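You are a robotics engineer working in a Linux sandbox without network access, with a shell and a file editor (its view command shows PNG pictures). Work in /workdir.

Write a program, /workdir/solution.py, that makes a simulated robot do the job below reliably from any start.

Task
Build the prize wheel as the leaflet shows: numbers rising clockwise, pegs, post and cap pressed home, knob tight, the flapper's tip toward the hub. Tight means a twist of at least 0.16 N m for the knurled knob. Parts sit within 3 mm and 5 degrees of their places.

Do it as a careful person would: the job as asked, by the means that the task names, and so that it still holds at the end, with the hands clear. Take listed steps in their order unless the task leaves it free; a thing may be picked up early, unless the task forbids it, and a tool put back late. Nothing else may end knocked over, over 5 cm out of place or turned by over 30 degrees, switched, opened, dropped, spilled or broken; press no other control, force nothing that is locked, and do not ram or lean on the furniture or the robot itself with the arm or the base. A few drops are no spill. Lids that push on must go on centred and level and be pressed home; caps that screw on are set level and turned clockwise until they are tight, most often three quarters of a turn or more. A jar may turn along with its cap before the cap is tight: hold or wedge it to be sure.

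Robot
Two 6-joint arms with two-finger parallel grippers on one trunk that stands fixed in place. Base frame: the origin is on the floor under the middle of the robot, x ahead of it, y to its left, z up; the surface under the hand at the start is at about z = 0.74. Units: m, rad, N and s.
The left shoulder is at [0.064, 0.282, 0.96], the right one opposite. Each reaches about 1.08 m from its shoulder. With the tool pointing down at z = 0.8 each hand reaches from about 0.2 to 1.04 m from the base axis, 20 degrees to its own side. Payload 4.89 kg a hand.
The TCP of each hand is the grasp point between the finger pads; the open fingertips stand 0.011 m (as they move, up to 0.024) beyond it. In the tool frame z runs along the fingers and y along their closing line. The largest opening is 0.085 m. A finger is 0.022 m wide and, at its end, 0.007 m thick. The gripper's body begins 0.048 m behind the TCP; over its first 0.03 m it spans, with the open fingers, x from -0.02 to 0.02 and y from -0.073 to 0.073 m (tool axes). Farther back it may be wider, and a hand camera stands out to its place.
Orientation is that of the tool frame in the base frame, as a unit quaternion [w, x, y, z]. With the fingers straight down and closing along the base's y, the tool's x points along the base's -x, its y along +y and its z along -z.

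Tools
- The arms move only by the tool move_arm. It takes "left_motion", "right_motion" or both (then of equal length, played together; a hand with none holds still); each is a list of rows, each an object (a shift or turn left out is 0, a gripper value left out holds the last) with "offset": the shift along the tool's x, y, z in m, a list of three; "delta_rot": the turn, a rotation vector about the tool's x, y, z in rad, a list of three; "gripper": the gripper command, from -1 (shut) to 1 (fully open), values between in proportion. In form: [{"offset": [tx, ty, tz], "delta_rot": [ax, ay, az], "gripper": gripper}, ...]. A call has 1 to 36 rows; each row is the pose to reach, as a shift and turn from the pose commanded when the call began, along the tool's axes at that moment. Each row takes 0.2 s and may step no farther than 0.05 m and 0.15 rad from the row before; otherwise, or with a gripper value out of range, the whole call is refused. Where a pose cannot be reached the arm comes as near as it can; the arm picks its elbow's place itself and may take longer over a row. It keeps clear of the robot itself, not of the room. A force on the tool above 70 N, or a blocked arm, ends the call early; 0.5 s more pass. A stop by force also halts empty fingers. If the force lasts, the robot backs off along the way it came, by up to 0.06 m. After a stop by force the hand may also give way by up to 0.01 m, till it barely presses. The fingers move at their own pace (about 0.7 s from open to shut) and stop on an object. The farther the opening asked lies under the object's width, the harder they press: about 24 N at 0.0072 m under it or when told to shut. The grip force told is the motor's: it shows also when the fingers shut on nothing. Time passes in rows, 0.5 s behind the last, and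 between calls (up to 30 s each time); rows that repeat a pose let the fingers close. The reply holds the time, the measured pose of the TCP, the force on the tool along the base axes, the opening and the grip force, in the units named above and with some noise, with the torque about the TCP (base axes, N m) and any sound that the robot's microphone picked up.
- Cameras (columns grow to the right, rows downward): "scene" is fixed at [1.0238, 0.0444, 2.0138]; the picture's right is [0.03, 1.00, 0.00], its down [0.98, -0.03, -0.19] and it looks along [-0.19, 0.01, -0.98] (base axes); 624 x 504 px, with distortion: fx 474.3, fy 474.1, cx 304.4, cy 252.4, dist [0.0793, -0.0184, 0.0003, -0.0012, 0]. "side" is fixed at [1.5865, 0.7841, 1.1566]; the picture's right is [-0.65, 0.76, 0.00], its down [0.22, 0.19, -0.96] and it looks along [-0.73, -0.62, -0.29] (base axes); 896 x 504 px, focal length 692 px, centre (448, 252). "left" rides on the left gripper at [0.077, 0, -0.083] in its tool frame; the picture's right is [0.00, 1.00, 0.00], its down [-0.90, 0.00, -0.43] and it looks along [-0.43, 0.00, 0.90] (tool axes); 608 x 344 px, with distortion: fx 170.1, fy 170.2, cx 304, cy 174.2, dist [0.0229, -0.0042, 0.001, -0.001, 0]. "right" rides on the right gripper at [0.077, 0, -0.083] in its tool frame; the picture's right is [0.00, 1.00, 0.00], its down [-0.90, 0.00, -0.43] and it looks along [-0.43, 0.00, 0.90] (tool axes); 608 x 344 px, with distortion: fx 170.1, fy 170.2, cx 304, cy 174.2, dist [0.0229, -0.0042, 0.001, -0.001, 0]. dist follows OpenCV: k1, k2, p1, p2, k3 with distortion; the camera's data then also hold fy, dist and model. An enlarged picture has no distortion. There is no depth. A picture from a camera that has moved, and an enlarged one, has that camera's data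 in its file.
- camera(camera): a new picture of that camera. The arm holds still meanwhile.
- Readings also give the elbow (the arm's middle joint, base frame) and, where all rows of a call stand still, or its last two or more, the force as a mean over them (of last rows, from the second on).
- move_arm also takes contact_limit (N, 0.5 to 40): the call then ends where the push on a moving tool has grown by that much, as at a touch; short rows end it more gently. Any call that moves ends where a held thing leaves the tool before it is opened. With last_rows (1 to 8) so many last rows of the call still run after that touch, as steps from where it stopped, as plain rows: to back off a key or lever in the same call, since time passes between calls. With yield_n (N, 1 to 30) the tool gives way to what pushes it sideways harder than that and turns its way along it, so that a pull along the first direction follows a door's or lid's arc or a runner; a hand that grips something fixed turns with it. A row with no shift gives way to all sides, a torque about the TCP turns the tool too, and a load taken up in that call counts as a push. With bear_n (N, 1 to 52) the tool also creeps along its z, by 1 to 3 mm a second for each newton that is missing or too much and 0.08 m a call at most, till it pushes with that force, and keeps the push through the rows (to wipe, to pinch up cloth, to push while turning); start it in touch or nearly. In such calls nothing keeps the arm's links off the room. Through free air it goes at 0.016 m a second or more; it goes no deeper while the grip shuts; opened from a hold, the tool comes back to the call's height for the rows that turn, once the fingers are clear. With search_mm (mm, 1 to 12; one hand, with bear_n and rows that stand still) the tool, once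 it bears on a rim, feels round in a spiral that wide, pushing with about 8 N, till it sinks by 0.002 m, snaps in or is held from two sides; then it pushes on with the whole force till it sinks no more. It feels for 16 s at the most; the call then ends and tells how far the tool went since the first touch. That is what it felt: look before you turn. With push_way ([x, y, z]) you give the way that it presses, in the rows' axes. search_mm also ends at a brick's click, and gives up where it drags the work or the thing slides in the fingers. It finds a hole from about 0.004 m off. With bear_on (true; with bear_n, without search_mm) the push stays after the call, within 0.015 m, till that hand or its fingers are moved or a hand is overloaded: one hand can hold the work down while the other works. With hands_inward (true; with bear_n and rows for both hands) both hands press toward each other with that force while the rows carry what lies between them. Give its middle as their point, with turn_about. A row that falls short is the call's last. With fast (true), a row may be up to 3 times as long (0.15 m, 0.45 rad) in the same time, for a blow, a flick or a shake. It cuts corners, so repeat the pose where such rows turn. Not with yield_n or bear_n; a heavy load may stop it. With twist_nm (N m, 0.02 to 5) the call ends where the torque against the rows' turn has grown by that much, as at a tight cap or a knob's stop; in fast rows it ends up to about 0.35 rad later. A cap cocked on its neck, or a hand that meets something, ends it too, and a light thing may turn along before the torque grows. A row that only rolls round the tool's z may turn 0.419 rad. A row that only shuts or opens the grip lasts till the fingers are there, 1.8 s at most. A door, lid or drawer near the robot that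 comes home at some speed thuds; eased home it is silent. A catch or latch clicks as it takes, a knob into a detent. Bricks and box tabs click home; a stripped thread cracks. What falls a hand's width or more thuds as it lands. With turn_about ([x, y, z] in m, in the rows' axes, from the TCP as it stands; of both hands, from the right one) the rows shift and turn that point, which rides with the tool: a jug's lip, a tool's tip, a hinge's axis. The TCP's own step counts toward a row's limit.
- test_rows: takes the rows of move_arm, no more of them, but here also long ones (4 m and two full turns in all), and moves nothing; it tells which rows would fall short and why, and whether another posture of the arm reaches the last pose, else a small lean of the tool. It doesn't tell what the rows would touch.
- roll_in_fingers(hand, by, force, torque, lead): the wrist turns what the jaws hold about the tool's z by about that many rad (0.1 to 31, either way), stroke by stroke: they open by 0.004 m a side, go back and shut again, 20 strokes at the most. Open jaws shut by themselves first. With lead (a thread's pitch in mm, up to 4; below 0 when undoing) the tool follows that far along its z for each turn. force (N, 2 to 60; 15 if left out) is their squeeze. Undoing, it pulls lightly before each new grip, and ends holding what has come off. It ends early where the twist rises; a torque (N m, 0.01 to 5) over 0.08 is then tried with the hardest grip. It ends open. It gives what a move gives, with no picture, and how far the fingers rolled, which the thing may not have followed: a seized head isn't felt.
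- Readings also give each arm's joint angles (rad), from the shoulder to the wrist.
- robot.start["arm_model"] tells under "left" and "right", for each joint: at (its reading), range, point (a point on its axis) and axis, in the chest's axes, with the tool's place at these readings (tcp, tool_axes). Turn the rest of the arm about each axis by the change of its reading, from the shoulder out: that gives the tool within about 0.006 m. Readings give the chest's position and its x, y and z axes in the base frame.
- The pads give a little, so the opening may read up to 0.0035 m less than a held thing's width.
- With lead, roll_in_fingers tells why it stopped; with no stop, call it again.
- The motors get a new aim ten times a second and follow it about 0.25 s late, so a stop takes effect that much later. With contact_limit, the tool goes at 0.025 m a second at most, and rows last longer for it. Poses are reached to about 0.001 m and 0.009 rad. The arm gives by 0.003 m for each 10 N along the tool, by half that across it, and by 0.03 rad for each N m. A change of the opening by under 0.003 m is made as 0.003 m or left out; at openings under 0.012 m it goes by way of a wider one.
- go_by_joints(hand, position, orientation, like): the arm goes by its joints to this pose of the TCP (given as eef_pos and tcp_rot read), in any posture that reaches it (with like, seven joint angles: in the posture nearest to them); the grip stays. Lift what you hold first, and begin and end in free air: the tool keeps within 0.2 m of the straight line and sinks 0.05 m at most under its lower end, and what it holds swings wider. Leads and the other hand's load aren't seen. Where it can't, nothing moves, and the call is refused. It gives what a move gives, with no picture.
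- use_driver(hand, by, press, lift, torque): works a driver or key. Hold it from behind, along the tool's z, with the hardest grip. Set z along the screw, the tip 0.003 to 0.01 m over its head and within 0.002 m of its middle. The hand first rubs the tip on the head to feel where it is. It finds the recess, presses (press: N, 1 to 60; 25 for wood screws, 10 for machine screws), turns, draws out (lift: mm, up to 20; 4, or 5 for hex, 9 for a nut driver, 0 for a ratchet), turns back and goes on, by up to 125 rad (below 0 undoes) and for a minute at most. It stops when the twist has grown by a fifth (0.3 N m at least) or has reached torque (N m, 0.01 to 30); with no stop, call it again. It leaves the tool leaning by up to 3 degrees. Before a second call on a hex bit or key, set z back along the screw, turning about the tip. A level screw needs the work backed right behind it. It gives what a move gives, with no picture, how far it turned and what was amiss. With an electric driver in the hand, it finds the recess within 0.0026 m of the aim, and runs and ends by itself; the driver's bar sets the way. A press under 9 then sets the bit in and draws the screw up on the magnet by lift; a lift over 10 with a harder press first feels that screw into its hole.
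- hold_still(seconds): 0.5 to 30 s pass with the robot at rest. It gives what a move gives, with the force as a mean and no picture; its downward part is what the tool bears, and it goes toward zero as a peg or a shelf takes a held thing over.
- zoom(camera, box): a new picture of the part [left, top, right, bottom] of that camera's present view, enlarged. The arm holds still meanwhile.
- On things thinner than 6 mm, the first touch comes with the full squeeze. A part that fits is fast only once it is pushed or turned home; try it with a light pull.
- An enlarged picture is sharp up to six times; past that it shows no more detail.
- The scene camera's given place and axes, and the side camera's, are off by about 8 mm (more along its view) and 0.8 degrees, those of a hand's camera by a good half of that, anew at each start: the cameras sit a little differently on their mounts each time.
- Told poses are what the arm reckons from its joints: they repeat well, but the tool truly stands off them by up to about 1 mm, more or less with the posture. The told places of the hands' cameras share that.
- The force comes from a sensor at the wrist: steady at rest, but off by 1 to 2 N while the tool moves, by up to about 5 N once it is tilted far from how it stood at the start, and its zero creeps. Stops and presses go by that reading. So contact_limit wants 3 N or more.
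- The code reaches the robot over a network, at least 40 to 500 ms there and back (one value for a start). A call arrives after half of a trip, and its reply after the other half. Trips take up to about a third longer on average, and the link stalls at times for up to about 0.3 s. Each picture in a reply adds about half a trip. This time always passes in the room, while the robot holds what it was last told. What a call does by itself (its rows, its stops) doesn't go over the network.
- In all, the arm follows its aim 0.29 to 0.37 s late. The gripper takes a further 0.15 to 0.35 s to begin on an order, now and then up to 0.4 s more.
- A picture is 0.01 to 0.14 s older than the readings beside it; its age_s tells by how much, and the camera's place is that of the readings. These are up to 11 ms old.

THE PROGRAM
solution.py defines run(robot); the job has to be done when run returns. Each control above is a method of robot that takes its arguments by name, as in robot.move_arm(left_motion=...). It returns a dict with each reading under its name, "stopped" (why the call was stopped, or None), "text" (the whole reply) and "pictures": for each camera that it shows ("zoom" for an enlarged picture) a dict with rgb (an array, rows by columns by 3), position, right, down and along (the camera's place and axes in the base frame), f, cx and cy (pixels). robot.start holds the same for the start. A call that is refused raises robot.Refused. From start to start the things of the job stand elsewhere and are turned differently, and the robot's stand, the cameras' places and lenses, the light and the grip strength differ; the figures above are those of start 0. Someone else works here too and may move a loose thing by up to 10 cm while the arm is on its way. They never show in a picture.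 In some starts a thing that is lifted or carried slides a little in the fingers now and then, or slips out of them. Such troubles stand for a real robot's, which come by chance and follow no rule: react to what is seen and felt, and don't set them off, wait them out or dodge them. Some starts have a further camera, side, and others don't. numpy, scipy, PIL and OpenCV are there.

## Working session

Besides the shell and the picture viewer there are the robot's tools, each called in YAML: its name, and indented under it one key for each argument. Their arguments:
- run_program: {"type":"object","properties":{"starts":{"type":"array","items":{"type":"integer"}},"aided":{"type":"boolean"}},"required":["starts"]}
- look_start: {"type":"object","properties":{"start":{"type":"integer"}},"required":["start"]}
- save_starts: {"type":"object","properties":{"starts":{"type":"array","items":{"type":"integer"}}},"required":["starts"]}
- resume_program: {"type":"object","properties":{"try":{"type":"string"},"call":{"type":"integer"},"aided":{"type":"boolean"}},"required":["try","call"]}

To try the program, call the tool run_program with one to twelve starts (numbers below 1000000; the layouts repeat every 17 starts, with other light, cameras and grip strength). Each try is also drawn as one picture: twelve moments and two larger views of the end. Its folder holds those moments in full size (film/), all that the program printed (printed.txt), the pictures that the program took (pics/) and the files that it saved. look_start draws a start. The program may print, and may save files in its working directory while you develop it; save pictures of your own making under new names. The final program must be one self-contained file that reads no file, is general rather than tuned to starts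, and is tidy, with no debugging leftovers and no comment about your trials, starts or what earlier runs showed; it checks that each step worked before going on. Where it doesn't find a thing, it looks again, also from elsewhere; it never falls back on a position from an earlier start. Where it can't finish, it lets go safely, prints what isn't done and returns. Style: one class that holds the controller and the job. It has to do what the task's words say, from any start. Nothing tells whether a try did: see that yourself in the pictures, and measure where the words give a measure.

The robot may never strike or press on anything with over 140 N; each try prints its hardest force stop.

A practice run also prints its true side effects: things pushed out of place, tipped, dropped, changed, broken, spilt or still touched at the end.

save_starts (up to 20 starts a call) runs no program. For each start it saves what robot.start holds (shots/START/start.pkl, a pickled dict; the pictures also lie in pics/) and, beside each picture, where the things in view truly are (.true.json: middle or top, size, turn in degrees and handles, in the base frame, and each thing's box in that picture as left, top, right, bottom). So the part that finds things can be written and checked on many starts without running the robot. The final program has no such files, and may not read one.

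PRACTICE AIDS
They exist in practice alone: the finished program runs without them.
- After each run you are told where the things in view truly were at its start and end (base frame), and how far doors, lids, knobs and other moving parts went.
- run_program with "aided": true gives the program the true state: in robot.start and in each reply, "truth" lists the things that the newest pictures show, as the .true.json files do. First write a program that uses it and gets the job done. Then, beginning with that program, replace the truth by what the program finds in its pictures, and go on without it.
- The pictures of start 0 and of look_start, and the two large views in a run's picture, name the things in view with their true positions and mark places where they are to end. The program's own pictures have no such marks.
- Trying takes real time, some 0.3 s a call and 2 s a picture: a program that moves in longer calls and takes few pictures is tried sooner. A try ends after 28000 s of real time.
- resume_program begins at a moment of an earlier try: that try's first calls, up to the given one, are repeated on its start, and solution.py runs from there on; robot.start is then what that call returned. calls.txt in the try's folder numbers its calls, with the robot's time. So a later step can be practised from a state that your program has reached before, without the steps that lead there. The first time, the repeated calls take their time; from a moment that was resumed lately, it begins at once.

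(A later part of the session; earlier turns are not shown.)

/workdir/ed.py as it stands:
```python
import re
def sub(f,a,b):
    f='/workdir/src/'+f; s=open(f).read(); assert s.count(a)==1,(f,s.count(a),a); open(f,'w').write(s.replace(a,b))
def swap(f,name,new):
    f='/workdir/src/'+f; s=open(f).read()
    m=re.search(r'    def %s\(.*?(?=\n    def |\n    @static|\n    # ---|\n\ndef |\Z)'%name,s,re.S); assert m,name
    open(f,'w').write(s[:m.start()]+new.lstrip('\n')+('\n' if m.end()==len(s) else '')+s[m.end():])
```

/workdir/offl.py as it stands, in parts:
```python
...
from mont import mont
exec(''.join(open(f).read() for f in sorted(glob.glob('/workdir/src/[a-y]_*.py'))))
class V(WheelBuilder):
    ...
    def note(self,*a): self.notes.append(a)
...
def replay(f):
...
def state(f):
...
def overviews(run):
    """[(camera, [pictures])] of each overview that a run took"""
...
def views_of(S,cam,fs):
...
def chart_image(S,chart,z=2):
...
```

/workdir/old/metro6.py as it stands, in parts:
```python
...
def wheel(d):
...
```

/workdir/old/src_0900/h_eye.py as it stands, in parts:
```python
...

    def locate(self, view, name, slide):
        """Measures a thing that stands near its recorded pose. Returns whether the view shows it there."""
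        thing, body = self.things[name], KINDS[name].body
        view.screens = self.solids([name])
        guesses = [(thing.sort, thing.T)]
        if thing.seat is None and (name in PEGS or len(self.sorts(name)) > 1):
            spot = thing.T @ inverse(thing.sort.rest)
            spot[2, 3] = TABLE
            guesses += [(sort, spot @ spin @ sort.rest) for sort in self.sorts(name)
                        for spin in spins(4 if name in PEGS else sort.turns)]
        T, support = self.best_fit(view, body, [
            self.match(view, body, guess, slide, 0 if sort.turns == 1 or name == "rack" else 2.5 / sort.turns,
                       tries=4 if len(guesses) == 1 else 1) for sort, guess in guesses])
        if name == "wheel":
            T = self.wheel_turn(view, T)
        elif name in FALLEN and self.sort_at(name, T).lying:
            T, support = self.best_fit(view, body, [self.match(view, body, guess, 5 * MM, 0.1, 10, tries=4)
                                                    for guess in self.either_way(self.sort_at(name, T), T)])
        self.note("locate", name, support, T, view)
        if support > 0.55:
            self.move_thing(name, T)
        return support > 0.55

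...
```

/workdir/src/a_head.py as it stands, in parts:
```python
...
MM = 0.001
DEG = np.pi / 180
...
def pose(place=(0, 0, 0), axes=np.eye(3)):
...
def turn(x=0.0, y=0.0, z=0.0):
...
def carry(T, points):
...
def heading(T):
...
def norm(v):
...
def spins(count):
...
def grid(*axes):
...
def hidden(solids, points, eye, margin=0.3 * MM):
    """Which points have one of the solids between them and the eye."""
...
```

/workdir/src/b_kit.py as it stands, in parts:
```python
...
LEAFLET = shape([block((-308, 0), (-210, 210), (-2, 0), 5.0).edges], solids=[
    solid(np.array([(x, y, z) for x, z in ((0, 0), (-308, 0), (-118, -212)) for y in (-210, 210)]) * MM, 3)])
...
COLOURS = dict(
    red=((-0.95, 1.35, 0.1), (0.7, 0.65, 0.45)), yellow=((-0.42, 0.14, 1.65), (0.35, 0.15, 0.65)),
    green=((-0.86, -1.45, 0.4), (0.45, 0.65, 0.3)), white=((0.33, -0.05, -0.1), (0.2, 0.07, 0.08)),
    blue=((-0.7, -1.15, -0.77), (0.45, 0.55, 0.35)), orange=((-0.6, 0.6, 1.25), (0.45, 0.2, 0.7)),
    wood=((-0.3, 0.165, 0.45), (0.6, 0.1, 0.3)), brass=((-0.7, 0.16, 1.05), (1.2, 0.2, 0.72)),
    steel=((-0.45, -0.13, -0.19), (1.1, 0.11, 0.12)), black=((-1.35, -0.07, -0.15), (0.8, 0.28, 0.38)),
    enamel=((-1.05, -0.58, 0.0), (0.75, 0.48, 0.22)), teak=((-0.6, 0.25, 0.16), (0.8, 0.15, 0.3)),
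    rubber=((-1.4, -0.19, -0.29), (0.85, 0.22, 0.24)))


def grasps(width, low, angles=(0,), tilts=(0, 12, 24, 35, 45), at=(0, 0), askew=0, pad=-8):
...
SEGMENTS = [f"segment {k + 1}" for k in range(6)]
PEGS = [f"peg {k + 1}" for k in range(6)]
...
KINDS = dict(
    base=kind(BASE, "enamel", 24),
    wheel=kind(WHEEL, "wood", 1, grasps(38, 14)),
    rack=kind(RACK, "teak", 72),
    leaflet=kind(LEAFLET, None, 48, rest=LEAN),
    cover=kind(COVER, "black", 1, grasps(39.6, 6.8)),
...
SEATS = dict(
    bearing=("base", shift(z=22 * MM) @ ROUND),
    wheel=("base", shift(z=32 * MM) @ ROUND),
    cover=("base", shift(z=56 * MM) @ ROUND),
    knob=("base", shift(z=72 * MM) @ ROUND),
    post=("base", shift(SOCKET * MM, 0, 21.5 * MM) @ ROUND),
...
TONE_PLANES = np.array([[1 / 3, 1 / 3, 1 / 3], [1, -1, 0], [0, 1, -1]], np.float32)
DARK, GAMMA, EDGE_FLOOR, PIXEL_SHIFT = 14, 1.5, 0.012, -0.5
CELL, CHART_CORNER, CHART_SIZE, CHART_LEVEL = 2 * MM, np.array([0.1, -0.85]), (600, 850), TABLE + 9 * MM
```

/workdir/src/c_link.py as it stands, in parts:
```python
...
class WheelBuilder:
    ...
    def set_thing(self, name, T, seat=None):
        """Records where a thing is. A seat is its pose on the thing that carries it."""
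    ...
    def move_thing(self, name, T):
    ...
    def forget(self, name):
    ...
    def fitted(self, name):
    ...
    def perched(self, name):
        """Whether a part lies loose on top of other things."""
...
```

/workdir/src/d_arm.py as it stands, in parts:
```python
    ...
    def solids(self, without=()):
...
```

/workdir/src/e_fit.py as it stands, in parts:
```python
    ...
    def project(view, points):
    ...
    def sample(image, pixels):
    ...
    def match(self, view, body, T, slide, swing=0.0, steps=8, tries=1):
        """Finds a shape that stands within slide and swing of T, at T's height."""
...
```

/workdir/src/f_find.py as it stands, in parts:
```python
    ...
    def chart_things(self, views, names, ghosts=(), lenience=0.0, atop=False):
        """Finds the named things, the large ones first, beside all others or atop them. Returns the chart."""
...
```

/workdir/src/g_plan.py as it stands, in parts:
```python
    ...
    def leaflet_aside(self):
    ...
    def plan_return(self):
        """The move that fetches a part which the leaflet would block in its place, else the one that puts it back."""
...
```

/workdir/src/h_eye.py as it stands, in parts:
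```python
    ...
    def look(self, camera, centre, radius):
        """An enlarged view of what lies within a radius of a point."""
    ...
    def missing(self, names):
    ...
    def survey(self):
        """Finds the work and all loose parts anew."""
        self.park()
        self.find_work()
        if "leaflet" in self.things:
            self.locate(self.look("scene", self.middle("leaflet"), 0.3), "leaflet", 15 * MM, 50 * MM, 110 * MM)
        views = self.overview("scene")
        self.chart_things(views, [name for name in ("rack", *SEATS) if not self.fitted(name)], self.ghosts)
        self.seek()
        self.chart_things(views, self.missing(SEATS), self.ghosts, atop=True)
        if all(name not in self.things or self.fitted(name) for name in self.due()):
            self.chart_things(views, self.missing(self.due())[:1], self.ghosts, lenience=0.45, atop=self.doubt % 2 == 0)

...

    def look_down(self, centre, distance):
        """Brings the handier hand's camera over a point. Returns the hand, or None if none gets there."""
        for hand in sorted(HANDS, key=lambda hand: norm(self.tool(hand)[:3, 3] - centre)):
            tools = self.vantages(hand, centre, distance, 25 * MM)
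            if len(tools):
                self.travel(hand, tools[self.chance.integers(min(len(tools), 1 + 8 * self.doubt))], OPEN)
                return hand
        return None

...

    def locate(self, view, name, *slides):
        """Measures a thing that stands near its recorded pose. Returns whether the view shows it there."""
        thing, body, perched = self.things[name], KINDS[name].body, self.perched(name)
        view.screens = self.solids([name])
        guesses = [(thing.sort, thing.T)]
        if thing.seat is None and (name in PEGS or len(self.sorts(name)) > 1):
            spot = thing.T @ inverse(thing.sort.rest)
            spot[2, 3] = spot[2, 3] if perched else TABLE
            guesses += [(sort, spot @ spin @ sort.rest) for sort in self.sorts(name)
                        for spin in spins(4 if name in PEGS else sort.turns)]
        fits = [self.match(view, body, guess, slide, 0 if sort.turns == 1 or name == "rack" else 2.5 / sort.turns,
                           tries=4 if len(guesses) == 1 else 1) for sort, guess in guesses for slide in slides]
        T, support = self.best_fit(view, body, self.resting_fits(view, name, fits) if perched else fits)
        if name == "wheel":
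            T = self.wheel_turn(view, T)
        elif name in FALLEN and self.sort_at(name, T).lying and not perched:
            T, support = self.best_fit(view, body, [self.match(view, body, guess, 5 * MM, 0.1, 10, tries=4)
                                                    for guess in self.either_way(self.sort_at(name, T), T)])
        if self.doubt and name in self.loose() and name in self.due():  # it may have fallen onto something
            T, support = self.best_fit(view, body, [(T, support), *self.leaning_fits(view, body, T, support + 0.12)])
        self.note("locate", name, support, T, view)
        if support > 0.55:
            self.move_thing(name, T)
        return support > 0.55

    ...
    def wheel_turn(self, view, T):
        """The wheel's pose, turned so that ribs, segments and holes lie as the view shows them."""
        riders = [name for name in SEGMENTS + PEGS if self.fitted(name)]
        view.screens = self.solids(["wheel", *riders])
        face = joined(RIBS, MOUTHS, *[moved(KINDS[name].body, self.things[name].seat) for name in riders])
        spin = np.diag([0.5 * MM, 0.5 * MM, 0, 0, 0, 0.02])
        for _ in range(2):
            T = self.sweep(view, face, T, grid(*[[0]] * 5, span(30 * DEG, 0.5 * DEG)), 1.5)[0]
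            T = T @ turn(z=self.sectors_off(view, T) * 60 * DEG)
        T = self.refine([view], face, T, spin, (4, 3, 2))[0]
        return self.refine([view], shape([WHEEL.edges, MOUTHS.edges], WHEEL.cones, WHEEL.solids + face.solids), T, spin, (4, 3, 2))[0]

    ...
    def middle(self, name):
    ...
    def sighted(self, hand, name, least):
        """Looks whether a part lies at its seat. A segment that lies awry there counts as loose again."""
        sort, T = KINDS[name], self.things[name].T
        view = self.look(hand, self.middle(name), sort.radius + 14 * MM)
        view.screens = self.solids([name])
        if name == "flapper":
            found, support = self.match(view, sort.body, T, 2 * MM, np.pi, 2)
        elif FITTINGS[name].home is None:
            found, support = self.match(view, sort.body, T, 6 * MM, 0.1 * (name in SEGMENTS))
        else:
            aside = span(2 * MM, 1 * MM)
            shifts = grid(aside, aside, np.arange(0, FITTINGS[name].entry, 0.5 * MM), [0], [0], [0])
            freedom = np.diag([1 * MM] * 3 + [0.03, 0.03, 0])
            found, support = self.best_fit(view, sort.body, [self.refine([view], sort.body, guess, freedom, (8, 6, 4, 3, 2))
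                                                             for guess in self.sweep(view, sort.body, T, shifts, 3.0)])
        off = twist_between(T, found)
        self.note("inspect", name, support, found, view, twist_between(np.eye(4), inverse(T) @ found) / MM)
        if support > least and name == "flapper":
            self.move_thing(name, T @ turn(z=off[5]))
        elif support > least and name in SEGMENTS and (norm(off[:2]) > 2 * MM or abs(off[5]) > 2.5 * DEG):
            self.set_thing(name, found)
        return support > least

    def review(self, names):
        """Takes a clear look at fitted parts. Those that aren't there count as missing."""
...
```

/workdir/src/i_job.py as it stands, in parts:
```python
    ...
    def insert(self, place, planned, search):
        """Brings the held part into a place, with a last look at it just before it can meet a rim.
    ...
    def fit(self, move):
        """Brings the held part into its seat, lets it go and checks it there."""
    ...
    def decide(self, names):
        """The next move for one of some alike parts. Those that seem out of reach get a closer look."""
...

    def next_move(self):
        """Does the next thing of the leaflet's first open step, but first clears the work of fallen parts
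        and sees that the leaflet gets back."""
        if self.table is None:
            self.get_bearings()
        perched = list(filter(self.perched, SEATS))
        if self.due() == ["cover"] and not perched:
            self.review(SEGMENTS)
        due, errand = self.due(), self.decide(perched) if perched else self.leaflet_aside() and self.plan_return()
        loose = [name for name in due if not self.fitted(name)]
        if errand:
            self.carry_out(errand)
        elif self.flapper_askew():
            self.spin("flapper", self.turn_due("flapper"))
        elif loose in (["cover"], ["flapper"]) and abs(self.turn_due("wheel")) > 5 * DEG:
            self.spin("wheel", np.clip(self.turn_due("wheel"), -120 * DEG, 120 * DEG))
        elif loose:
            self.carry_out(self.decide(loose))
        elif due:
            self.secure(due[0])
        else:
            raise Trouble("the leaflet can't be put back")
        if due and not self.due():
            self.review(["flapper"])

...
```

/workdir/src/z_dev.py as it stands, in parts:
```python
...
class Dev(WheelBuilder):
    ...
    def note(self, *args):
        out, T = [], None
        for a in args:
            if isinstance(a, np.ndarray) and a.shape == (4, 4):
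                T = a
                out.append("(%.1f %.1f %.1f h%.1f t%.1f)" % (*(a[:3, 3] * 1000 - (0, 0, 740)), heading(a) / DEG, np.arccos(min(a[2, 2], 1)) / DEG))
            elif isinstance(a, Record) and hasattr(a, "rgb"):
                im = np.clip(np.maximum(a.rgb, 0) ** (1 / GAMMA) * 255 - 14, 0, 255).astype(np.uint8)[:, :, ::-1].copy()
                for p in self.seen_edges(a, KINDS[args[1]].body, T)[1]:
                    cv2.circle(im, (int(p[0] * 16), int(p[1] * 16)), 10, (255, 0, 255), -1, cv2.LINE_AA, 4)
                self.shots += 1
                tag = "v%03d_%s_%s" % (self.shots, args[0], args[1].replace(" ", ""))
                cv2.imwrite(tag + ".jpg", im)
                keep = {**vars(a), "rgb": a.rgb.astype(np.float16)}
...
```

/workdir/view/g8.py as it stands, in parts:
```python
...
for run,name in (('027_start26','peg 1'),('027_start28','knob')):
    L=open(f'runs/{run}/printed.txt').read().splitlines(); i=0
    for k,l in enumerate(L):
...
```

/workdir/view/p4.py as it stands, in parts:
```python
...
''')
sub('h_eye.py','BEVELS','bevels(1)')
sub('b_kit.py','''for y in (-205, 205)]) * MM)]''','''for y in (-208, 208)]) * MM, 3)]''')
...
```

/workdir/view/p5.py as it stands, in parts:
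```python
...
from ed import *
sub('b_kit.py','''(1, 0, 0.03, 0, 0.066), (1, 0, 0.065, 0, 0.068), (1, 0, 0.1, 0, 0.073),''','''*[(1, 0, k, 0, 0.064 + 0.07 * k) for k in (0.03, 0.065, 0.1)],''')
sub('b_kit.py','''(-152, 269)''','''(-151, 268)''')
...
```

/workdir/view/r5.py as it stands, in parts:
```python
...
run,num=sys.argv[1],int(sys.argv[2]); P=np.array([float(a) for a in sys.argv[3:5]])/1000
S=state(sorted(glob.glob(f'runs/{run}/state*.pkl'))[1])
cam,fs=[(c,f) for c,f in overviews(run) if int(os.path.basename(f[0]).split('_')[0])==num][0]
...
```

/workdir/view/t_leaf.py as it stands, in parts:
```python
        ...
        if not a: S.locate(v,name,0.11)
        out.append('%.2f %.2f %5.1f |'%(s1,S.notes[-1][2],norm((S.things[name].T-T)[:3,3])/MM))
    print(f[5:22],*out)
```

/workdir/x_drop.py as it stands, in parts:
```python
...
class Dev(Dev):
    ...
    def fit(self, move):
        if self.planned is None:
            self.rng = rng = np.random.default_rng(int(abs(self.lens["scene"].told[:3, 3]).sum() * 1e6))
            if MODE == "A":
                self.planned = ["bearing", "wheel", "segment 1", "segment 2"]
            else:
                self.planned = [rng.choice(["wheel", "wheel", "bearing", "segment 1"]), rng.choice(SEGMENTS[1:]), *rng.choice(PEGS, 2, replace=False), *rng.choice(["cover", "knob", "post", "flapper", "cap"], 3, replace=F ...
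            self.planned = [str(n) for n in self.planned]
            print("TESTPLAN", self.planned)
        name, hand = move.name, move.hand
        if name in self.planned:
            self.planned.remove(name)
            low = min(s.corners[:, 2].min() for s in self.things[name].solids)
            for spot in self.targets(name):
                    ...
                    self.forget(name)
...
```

```bash
cd /workdir && python3 - <<'EOF'
from ed import *
sub('b_kit.py','''    rubber=((-1.4, -0.19, -0.29), (0.85, 0.22, 0.24)))
''','''    rubber=((-1.4, -0.19, -0.29), (0.85, 0.22, 0.24)))
BARE_WHEEL = (0.22, 0.6), (0.16, 0.4)  # the two hues of its wood, taken by themselves: middle and spread
''')
swap('h_eye.py','sectors_off','''
    def segment_hues(self, view, poses):
        """The hues at some spots on top of a segment in each pose, and which of them the view shows."""
        spots = np.array([carry(T, grid((-18, 0, 18), (-18, 18), [11]) * MM) for T in poses])
        pixels = self.project(view, spots)
        shown = (pixels > 0).all(-1) & (pixels < view.size).all(-1)
        shown &= ~hidden(view.arms + view.screens, spots.reshape(-1, 3), view.pose[:3, 3]).reshape(shown.shape)
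        return (np.log(self.sample(view.rgb, pixels)) @ TONE_PLANES.T)[shown][:, 1:] / GAMMA, shown

    def bare(self, view, T):
        """Whether the wheel's wood shows at a segment's pose. The ribs around an empty seat have its outline."""
        hues, (middle, spread) = self.segment_hues(view, [T])[0], BARE_WHEEL
        return len(hues) > 0 and norm((np.median(hues, 0) - middle) / spread) < 1

    def sectors_off(self, view, T):
        """By how many sectors the wheel is turned against T, as the segments' colours tell."""
        if not self.fitted(SEGMENTS[0]):
            return 0
        hues, shown = self.segment_hues(view, T @ spins(6) @ self.things[SEGMENTS[0]].seat)
        if shown.any(1).sum() < 3:
            return 0
        colours = np.array([COLOURS[KINDS[name if self.fitted(name) else "wheel"].colour][0][1:] for name in SEGMENTS])
        expected = colours[(np.c_[:6] - np.nonzero(shown)[0]) % 6]
        strength = np.clip((hues * expected).sum(-1) / norm(expected) ** 2, 0.3, 1.5)  # glare makes colours pale
        misses = np.minimum(norm(hues - strength[..., None] * expected), 1).mean(1)
        return int(misses.argmin()) if misses.min() < misses[0] - 0.1 else 0
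''')
sub('h_eye.py','''        if support > least and name == "flapper":
            self.move_thing(name, T @ turn(z=off[5]))
        elif support > least and name in SEGMENTS and (norm(off[:2]) > 2 * MM or abs(off[5]) > 2.5 * DEG):
            self.set_thing(name, found)
        return support > least
''','''        if support <= least or (name in SEGMENTS and self.bare(view, found)):
            return False
        if name == "flapper":
            self.move_thing(name, T @ turn(z=off[5]))
        elif name in SEGMENTS and (norm(off[:2]) > 2 * MM or abs(off[5]) > 2.5 * DEG):
            self.set_thing(name, found)
        return True
''')
sub('h_eye.py','''            self.locate(self.look("scene", self.middle("leaflet"), 0.3), "leaflet", 15 * MM, 50 * MM, 110 * MM)
''','''            self.find_leaflet()
''')
sub('h_eye.py','''    def look_down(self, centre, distance):''','''    def find_leaflet(self):
        """Measures the leaflet anew. It counts as moved only if it fits clearly better elsewhere."""
        before, view = self.things["leaflet"].T, self.look("scene", self.middle("leaflet"), 0.3)
        view.screens = self.solids(["leaflet"])
        fits = [self.match(view, LEAFLET, before, slide * MM, 3 * DEG, tries=4) for slide in (15, 50, 110)]
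        T, support = max(fits, key=lambda fit: fit[1] - min(3 * norm((fit[0] - before)[:3, 3]), 0.06))
        self.note("locate", "leaflet", support, T, view)
        if support > 0.55:
            self.set_thing("leaflet", T)

    def look_down(self, centre, distance):''')
sub('h_eye.py','def locate(self, view, name, *slides):','def locate(self, view, name, slide):')
sub('h_eye.py','for sort, guess in guesses for slide in slides]','for sort, guess in guesses]')
sub('i_job.py','''        perched = list(filter(self.perched, SEATS))
        if self.due() == ["cover"] and not perched:
            self.review(SEGMENTS)
        due, errand = self.due(), self.decide(perched) if perched else self.leaflet_aside() and self.plan_return()
''','''        strays = self.strays()
        if self.due() == ["cover"] and not strays:
            self.review(SEGMENTS)
        due, errand = self.due(), self.decide(strays) if strays else self.leaflet_aside() and self.plan_return()
''')
sub('i_job.py','''    def next_move(self):''','''    def strays(self):
        """The parts that have fallen onto the base or the wheel."""
        work = [self.things[name].T[:2, 3] for name in ("base", "wheel") if name in self.things]
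        return [name for name in SEATS if self.perched(name) and norm(self.middle(name)[:2] - work).min() < 0.14]

    def next_move(self):''')
EOF
cat > /tmp/t9.py <<'EOF'
import sys; sys.path.insert(0,'/workdir')
from offl import *
import re
def show(T): return "(%.1f %.1f %.1f h%.1f t%.1f)" % (*(T[:3, 3] * 1000 - (0, 0, 740)), heading(T) / DEG, np.arccos(min(T[2, 2], 1)) / DEG)
for s,v0,tr in (('174','v030',(0.743,-0.150,0.797)),('179','v044',(0.809,-0.180,0.802)),('180','v020',(0.706,-0.017,0.794)),('171','v041',(0.580,-0.069,0.802)),('182','v052',None),('176','v049',None)):
    run='049_start'+s; f=glob.glob(f'runs/{run}/{v0}*.pkl')[0]; R,v,name,T=replay(f)
    txt=open(f'runs/{run}/printed.txt').read(); call=int(re.search(r'\[(\d+) [^\n]*'+v0,txt).group(1))
    S=state([x for x in sorted(glob.glob(f'runs/{run}/state*.pkl')) if int(x[-8:-4])>=call][0]); S.forget(name); S.doubt=1
    drops=txt[:txt.index(v0)].count('locate leaflet')
    cam,fs=[o for o in overviews(run) if o[0]=='scene'][1+drops]; vs=views_of(S,cam,fs)
    print(s,name,'bare',R.bare(v,T),'truth',tr)
    S.notes=[]; ch=S.chart_things(vs,[name],atop=True)
    for n in S.notes: print('   %.2f %.2f'%n[2:4],show(n[4]))
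    print('  ->',name in S.things and show(S.things[name].T),S.strays())
    im=chart_image(S,ch,3); c=np.int32((S.things['base'].T[:2,3]-CHART_CORNER)/CELL*3)
    cv2.imwrite(f'/tmp/p{s}.png',im[c[0]-230:c[0]+230,c[1]-230:c[1]+230])
EOF
python3 /tmp/t9.py; python3 mont.py /tmp/m.png 3 1 /tmp/p174.png /tmp/p179.png /tmp/p180.png /tmp/p171.png /tmp/p182.png /tmp/p176.png
```

```text
174 segment 3 bare True truth (0.743, -0.15, 0.797)
  -> False []
179 segment 5 bare True truth (0.809, -0.18, 0.802)
   0.49 1.74 (809.5 -180.3 55.4 h86.1 t0.0)
  -> (809.5 -180.3 55.4 h86.1 t0.0) ['segment 5']
180 segment 2 bare True truth (0.706, -0.017, 0.794)
   0.29 1.75 (705.6 -18.3 43.9 h120.0 t0.0)
  -> (705.6 -18.3 43.9 h120.0 t0.0) ['segment 2']
171 segment 5 bare True truth (0.58, -0.069, 0.802)
   0.59 1.73 (580.7 -66.6 55.7 h96.6 t0.0)
   0.13 0.97 (538.9 -73.7 48.2 h117.5 t29.2)
   0.13 0.97 (539.1 -73.3 49.1 h118.8 t29.2)
  -> (580.7 -66.6 55.7 h96.6 t0.0) ['segment 5']
182 segment 6 bare True truth None
   0.63 1.79 (814.1 -133.4 55.1 h137.9 t0.0)
  -> (814.1 -133.4 55.1 h137.9 t0.0) ['segment 6']
176 segment 6 bare True truth None
   0.65 1.79 (790.9 -79.0 55.1 h4.6 t0.0)
  -> (790.9 -79.0 55.1 h4.6 t0.0) ['segment 6']
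```

View /tmp/m.png

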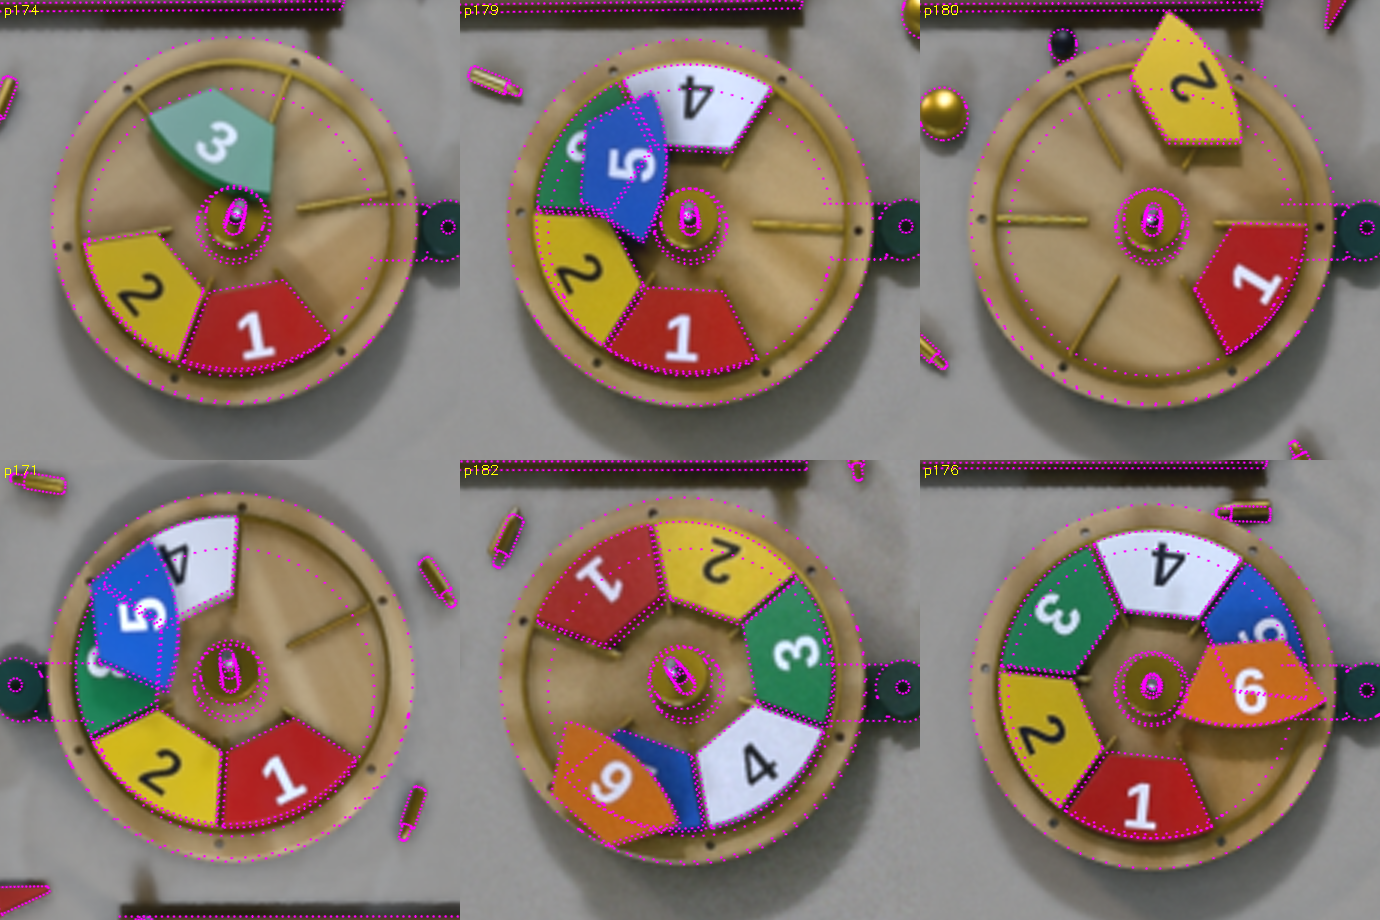

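```bash
cd /workdir && cat > /tmp/t10.py <<'EOF'
import sys; sys.path.insert(0,'/workdir')
from offl import *
import re
def show(T): return "(%.1f %.1f %.1f h%.1f t%.1f)" % (*(T[:3, 3] * 1000 - (0, 0, 740)), heading(T) / DEG, np.arccos(min(T[2, 2], 1)) / DEG)
for s in sys.argv[1:]:
    run='049_start'+s
    S=state(sorted(glob.glob(f'runs/{run}/state*.pkl'))[-1]); S.doubt=1
    name=S.due()[-1]; S.forget(name)
    ov=overviews(run); k=max(i for i,o in enumerate(ov) if o[0]=='scene')
    if len(ov)-k<7: k=max(i for i,o in enumerate(ov[:-6]) if o[0]=='scene' and all(x[0]!='scene' for x in ov[i+1:i+7]))
    print(s,name,S.due(),S.things['base'].T[:2,3])
    for j,(cam,fs) in enumerate(ov[k:k+7]):
        vs=views_of(S,cam,fs); S.notes=[]; t=time.time(); ch=S.chart_things(vs,[name],atop=True)
        print(' ',j,cam,vs[0].pose[:3,3],'->',name in S.things and show(S.things[name].T),'%.0fs'%(time.time()-t))
        for n in sorted(S.notes,key=lambda n:-n[3]-n[2]/2)[:2]: print('      %.2f %.2f'%n[2:4],show(n[4]))
        im=chart_image(S,ch,2); c=np.int32((S.things['base'].T[:2,3]-CHART_CORNER)/CELL*2)
        cv2.imwrite(f'/tmp/q{s}_{j}.png',im[c[0]-180:c[0]+180,c[1]-180:c[1]+180]); S.forget(name)
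EOF
(python3 /tmp/t10.py 174 170 > /tmp/a.txt 2>&1 &  python3 /tmp/t10.py 173 182 > /tmp/b.txt 2>&1; wait); cat /tmp/a.txt /tmp/b.txt; python3 mont.py /tmp/m.png 5 0.85 /tmp/q{174,170,173,182}_{0,3,4,5,6}.png
```

```text
174 segment 3 ['segment 3'] [ 0.79 -0.14]
  0 scene [ 1.06  -0.222  1.964] -> False 3s
  1 left [0.342 0.447 1.207] -> False 2s
      0.52 1.07 (741.1 -131.6 68.0 h-64.2 t29.2)
      0.52 1.04 (758.0 -141.4 67.8 h-70.5 t29.2)
  2 right [ 0.342 -0.445  1.212] -> False 3s
  3 left [0.769 0.142 1.018] -> False 3s
      0.19 1.26 (758.3 -142.5 52.2 h-95.1 t10.9)
      0.19 0.94 (759.3 -128.9 64.7 h-100.4 t29.2)
  4 left [ 0.542 -0.144  1.026] -> False 3s
      0.57 1.13 (743.4 -163.4 44.1 h22.5 t0.0)
      0.34 1.23 (746.3 -141.0 50.3 h-87.0 t10.6)
  5 left [ 0.656 -0.228  0.971] -> False 3s
      0.49 0.95 (741.8 -163.2 44.2 h25.9 t0.0)
      0.49 0.95 (741.8 -163.2 44.2 h26.0 t0.0)
  6 right [ 0.913 -0.156  1.028] -> False 3s
      0.16 0.99 (737.0 -158.7 50.0 h-43.3 t10.6)
      0.16 0.90 (735.1 -160.2 49.5 h-44.6 t9.8)
170 peg 6 ['peg 1', 'peg 2', 'peg 3', 'peg 4', 'peg 5', 'peg 6'] [ 0.739 -0.039]
  0 scene [ 1.056 -0.075  1.999] -> (772.3 -40.4 46.1 h134.1 t60.8) 3s
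      0.45 1.48 (772.3 -40.4 46.1 h134.1 t60.8)
      0.45 1.44 (749.9 -18.4 62.6 h145.2 t115.1)
  1 left [0.347 0.448 1.202] -> (718.9 50.6 60.3 h22.1 t90.0) 3s
      0.51 1.60 (718.9 50.6 60.3 h22.1 t90.0)
      0.51 1.59 (755.8 58.4 60.3 h-173.4 t90.0)
  2 right [ 0.339 -0.451  1.198] -> (772.1 -16.2 45.2 h-140.2 t64.9) 3s
      0.55 1.76 (772.1 -16.2 45.2 h-140.2 t64.9)
      0.50 1.57 (707.6 -19.2 48.9 h-96.7 t90.0)
  3 left [0.659 0.223 1.007] -> (809.4 33.7 48.9 h144.9 t90.0) 3s
      0.45 1.47 (809.4 33.7 48.9 h144.9 t90.0)
      0.47 1.42 (724.1 73.4 69.0 h-142.6 t110.2)
  4 left [ 0.543 -0.122  1.015] -> (704.5 -11.8 49.0 h-81.8 t90.0) 3s
      0.51 1.55 (704.5 -11.8 49.0 h-81.8 t90.0)
      0.51 1.52 (703.5 -48.5 49.0 h92.2 t90.0)
  5 left [ 0.677 -0.188  1.013] -> False 3s
      0.50 1.37 (774.1 -11.5 48.9 h-84.9 t90.0)
      0.41 1.19 (705.6 -40.7 78.0 h37.4 t69.8)
  6 left [ 0.78  -0.093  0.97 ] -> False 2s
      0.30 1.37 (734.8 -17.7 60.9 h-45.9 t90.0)
      0.30 1.21 (754.6 -35.9 60.9 h135.3 t90.0)
173 peg 6 ['peg 1', 'peg 2', 'peg 3', 'peg 4', 'peg 5', 'peg 6'] [ 0.691 -0.04 ]
  0 scene [0.96  0.009 1.962] -> (637.2 -44.8 49.2 h56.7 t90.0) 2s
      0.42 1.51 (637.2 -44.8 49.2 h56.7 t90.0)
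      0.42 1.40 (637.8 -44.8 49.2 h57.8 t90.0)
  1 left [0.341 0.444 1.202] -> (685.1 59.1 60.6 h-164.2 t90.0) 2s
      0.62 1.42 (685.1 59.1 60.6 h-164.2 t90.0)
      0.55 1.39 (606.0 5.7 60.6 h32.5 t90.0)
  2 right [ 0.346 -0.448  1.203] -> (640.7 -37.0 49.2 h60.0 t90.0) 2s
      0.51 1.63 (640.7 -37.0 49.2 h60.0 t90.0)
      0.51 1.62 (642.9 -33.9 49.1 h59.4 t90.0)
  3 left [0.641 0.17  1.023] -> False 2s
      0.46 1.33 (704.6 -75.9 52.3 h83.0 t69.4)
      0.46 1.32 (708.3 -36.4 63.2 h115.8 t96.9)
  4 left [ 0.45  -0.012  1.023] -> False 3s
      0.53 1.25 (595.8 -37.8 60.6 h5.5 t90.0)
      0.53 1.17 (626.5 -37.7 60.6 h174.5 t90.0)
  5 left [ 0.65  -0.123  0.999] -> False 3s
      0.44 1.20 (704.5 -17.5 56.6 h-122.5 t79.4)
      0.44 1.16 (703.7 -18.8 61.2 h-100.1 t90.0)
  6 left [0.735 0.01  0.975] -> (766.7 -615.0 5.6 h-9.0 t90.0) 3s
      0.31 1.62 (766.7 -615.0 5.6 h-9.0 t90.0)
      0.27 1.59 (1044.8 -611.7 5.7 h-13.6 t90.0)
182 peg 6 ['peg 1', 'peg 2', 'peg 3', 'peg 4', 'peg 5', 'peg 6'] [ 0.74 -0.09]
  0 scene [1.033 0.124 1.976] -> (752.3 -103.4 67.4 h-125.4 t115.0) 4s
      0.47 1.42 (752.3 -103.4 67.4 h-125.4 t115.0)
      0.47 1.37 (756.4 -69.4 60.9 h-101.7 t90.0)
  1 left [0.348 0.446 1.204] -> (762.7 -1.2 60.3 h-160.6 t90.0) 3s
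      0.63 1.65 (762.7 -1.2 60.3 h-160.6 t90.0)
      0.63 1.47 (716.5 -4.4 60.2 h22.6 t90.0)
  2 right [ 0.341 -0.452  1.209] -> (685.8 -79.9 46.6 h-148.0 t79.1) 3s
      0.51 1.68 (685.8 -79.9 46.6 h-148.0 t79.1)
      0.39 1.46 (674.7 -80.4 60.3 h135.4 t90.0)
  3 left [0.62  0.076 0.997] -> False 3s
      0.52 1.34 (727.3 11.6 48.9 h-158.4 t90.0)
      0.48 1.31 (764.0 10.2 48.9 h-176.9 t90.0)
  4 left [ 0.45  -0.09   1.012] -> (737.0 -24.7 66.7 h142.3 t115.0) 3s
      0.63 1.36 (737.0 -24.7 66.7 h142.3 t115.0)
      0.63 1.36 (735.9 -24.6 66.8 h142.5 t115.0)
  5 left [ 0.581 -0.232  0.97 ] -> (753.1 -55.3 60.2 h111.2 t90.0) 3s
      0.64 1.56 (753.1 -55.3 60.2 h111.2 t90.0)
      0.64 1.55 (753.0 -55.4 60.2 h111.2 t90.0)
  6 left [ 0.866 -0.052  1.013] -> False 3s
      0.55 1.26 (753.0 -54.0 60.3 h115.8 t90.0)
      0.55 1.19 (740.3 -23.7 67.6 h142.1 t118.1)
```

View /tmp/m.png

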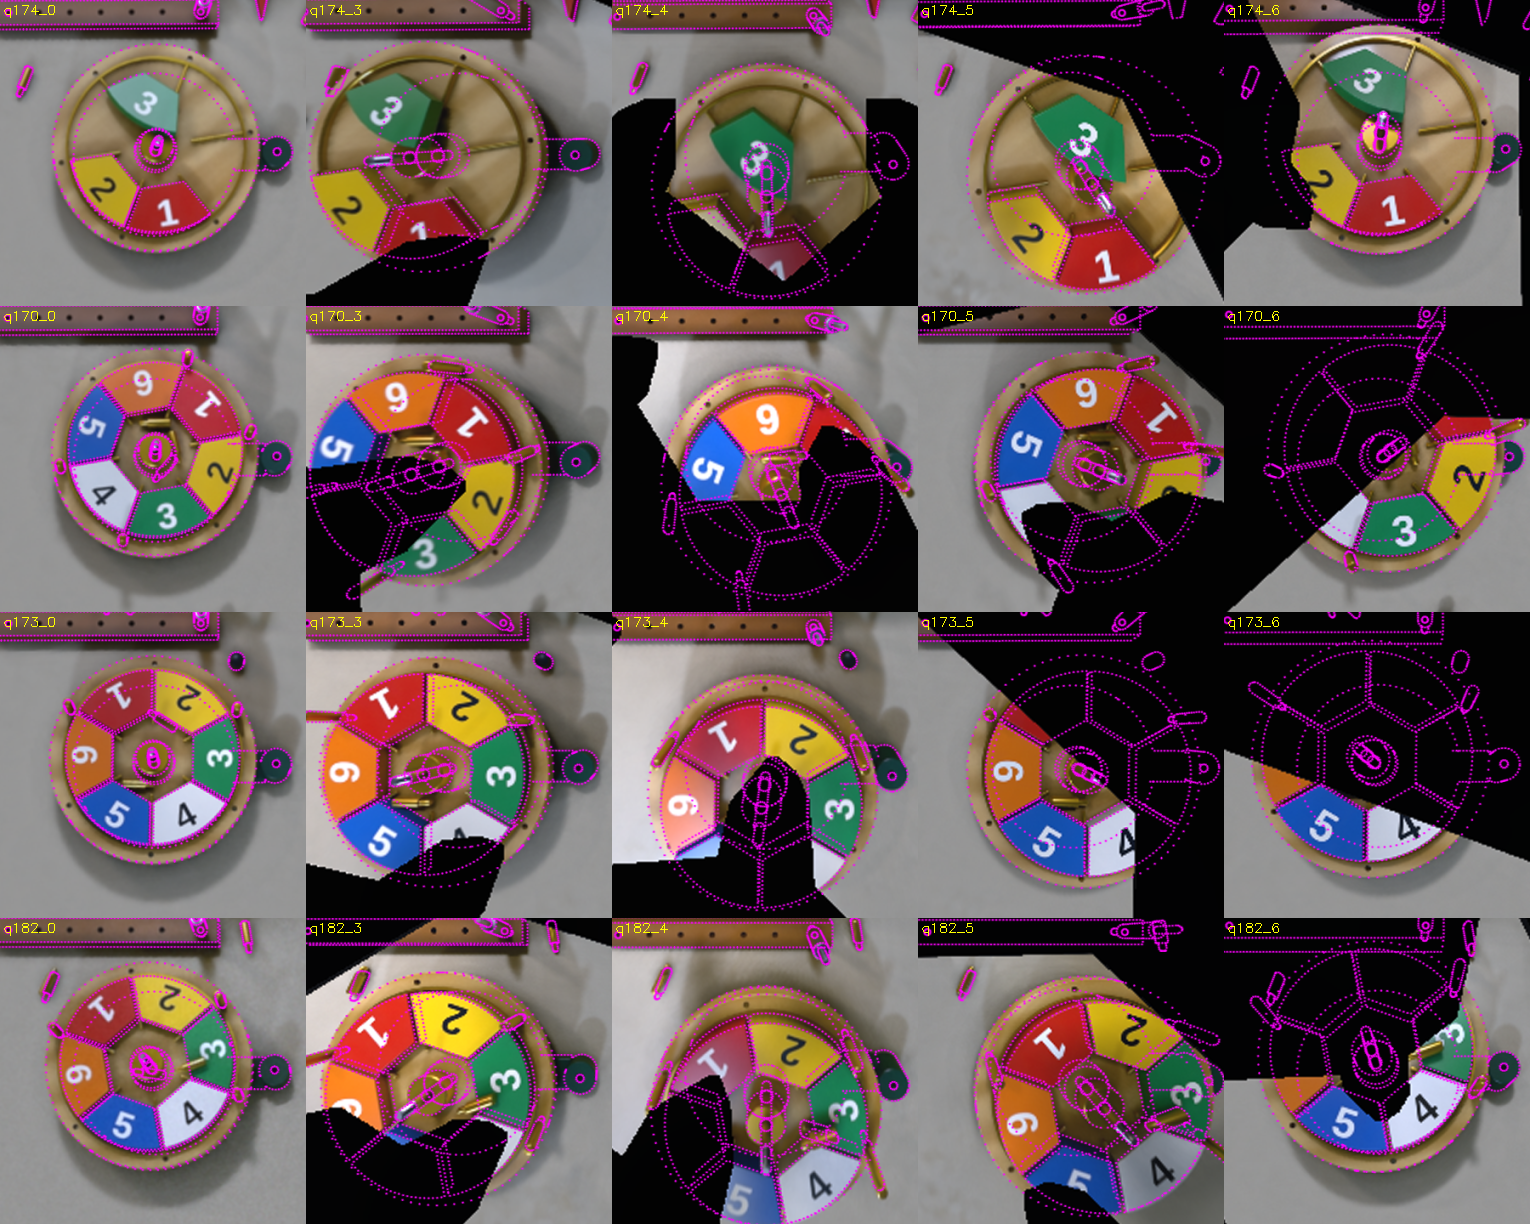

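```bash
cd /workdir && python3 - <<'EOF'
from ed import *
sub('h_eye.py','''        """Finds the work and all loose parts anew."""''','''        """Finds the work and all loose parts anew. Pegs are sought atop things only as a last resort,
        since the wheel's own brass passes for them."""''')
sub('h_eye.py','''self.chart_things(views, self.missing(SEATS), self.ghosts, atop=True)''','''self.chart_things(views, [name for name in self.missing(SEATS) if name not in PEGS], self.ghosts, atop=True)''')
EOF
cat > /tmp/t11.py <<'EOF'
import sys; sys.path.insert(0,'/workdir')
from offl import *
import random
random.seed(1)
fs=[f for f in sorted(glob.glob('runs/04[37]*/v*_locate_wheel.pkl'))]; random.shuffle(fs); n=bad=0
for f in fs[:150]:
    S,v,name,T=replay(f)
    if not S.fitted('segment 1'): continue
    v.screens=S.solids(['wheel',*SEGMENTS,*PEGS])
    for k in (0,2):
        n+=1; r=S.sectors_off(v,T@turn(z=-k*60*DEG))
        if r!=k: bad+=1; print(f,k,r)
print(n,bad)
EOF
python3 /tmp/t11.py | tail; cp -r src old/src_1150; python3 build.py
```

```text
runs/047_start211/v097_locate_wheel.pkl 2 0
runs/043_start219/v021_locate_wheel.pkl 2 0
runs/043_start204/v023_locate_wheel.pkl 2 0
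runs/047_start211/v104_locate_wheel.pkl 2 0
runs/043_start220/v160_locate_wheel.pkl 2 0
runs/047_start230/v116_locate_wheel.pkl 2 0
runs/043_start219/v112_locate_wheel.pkl 2 0
284 7
2139 lines
```

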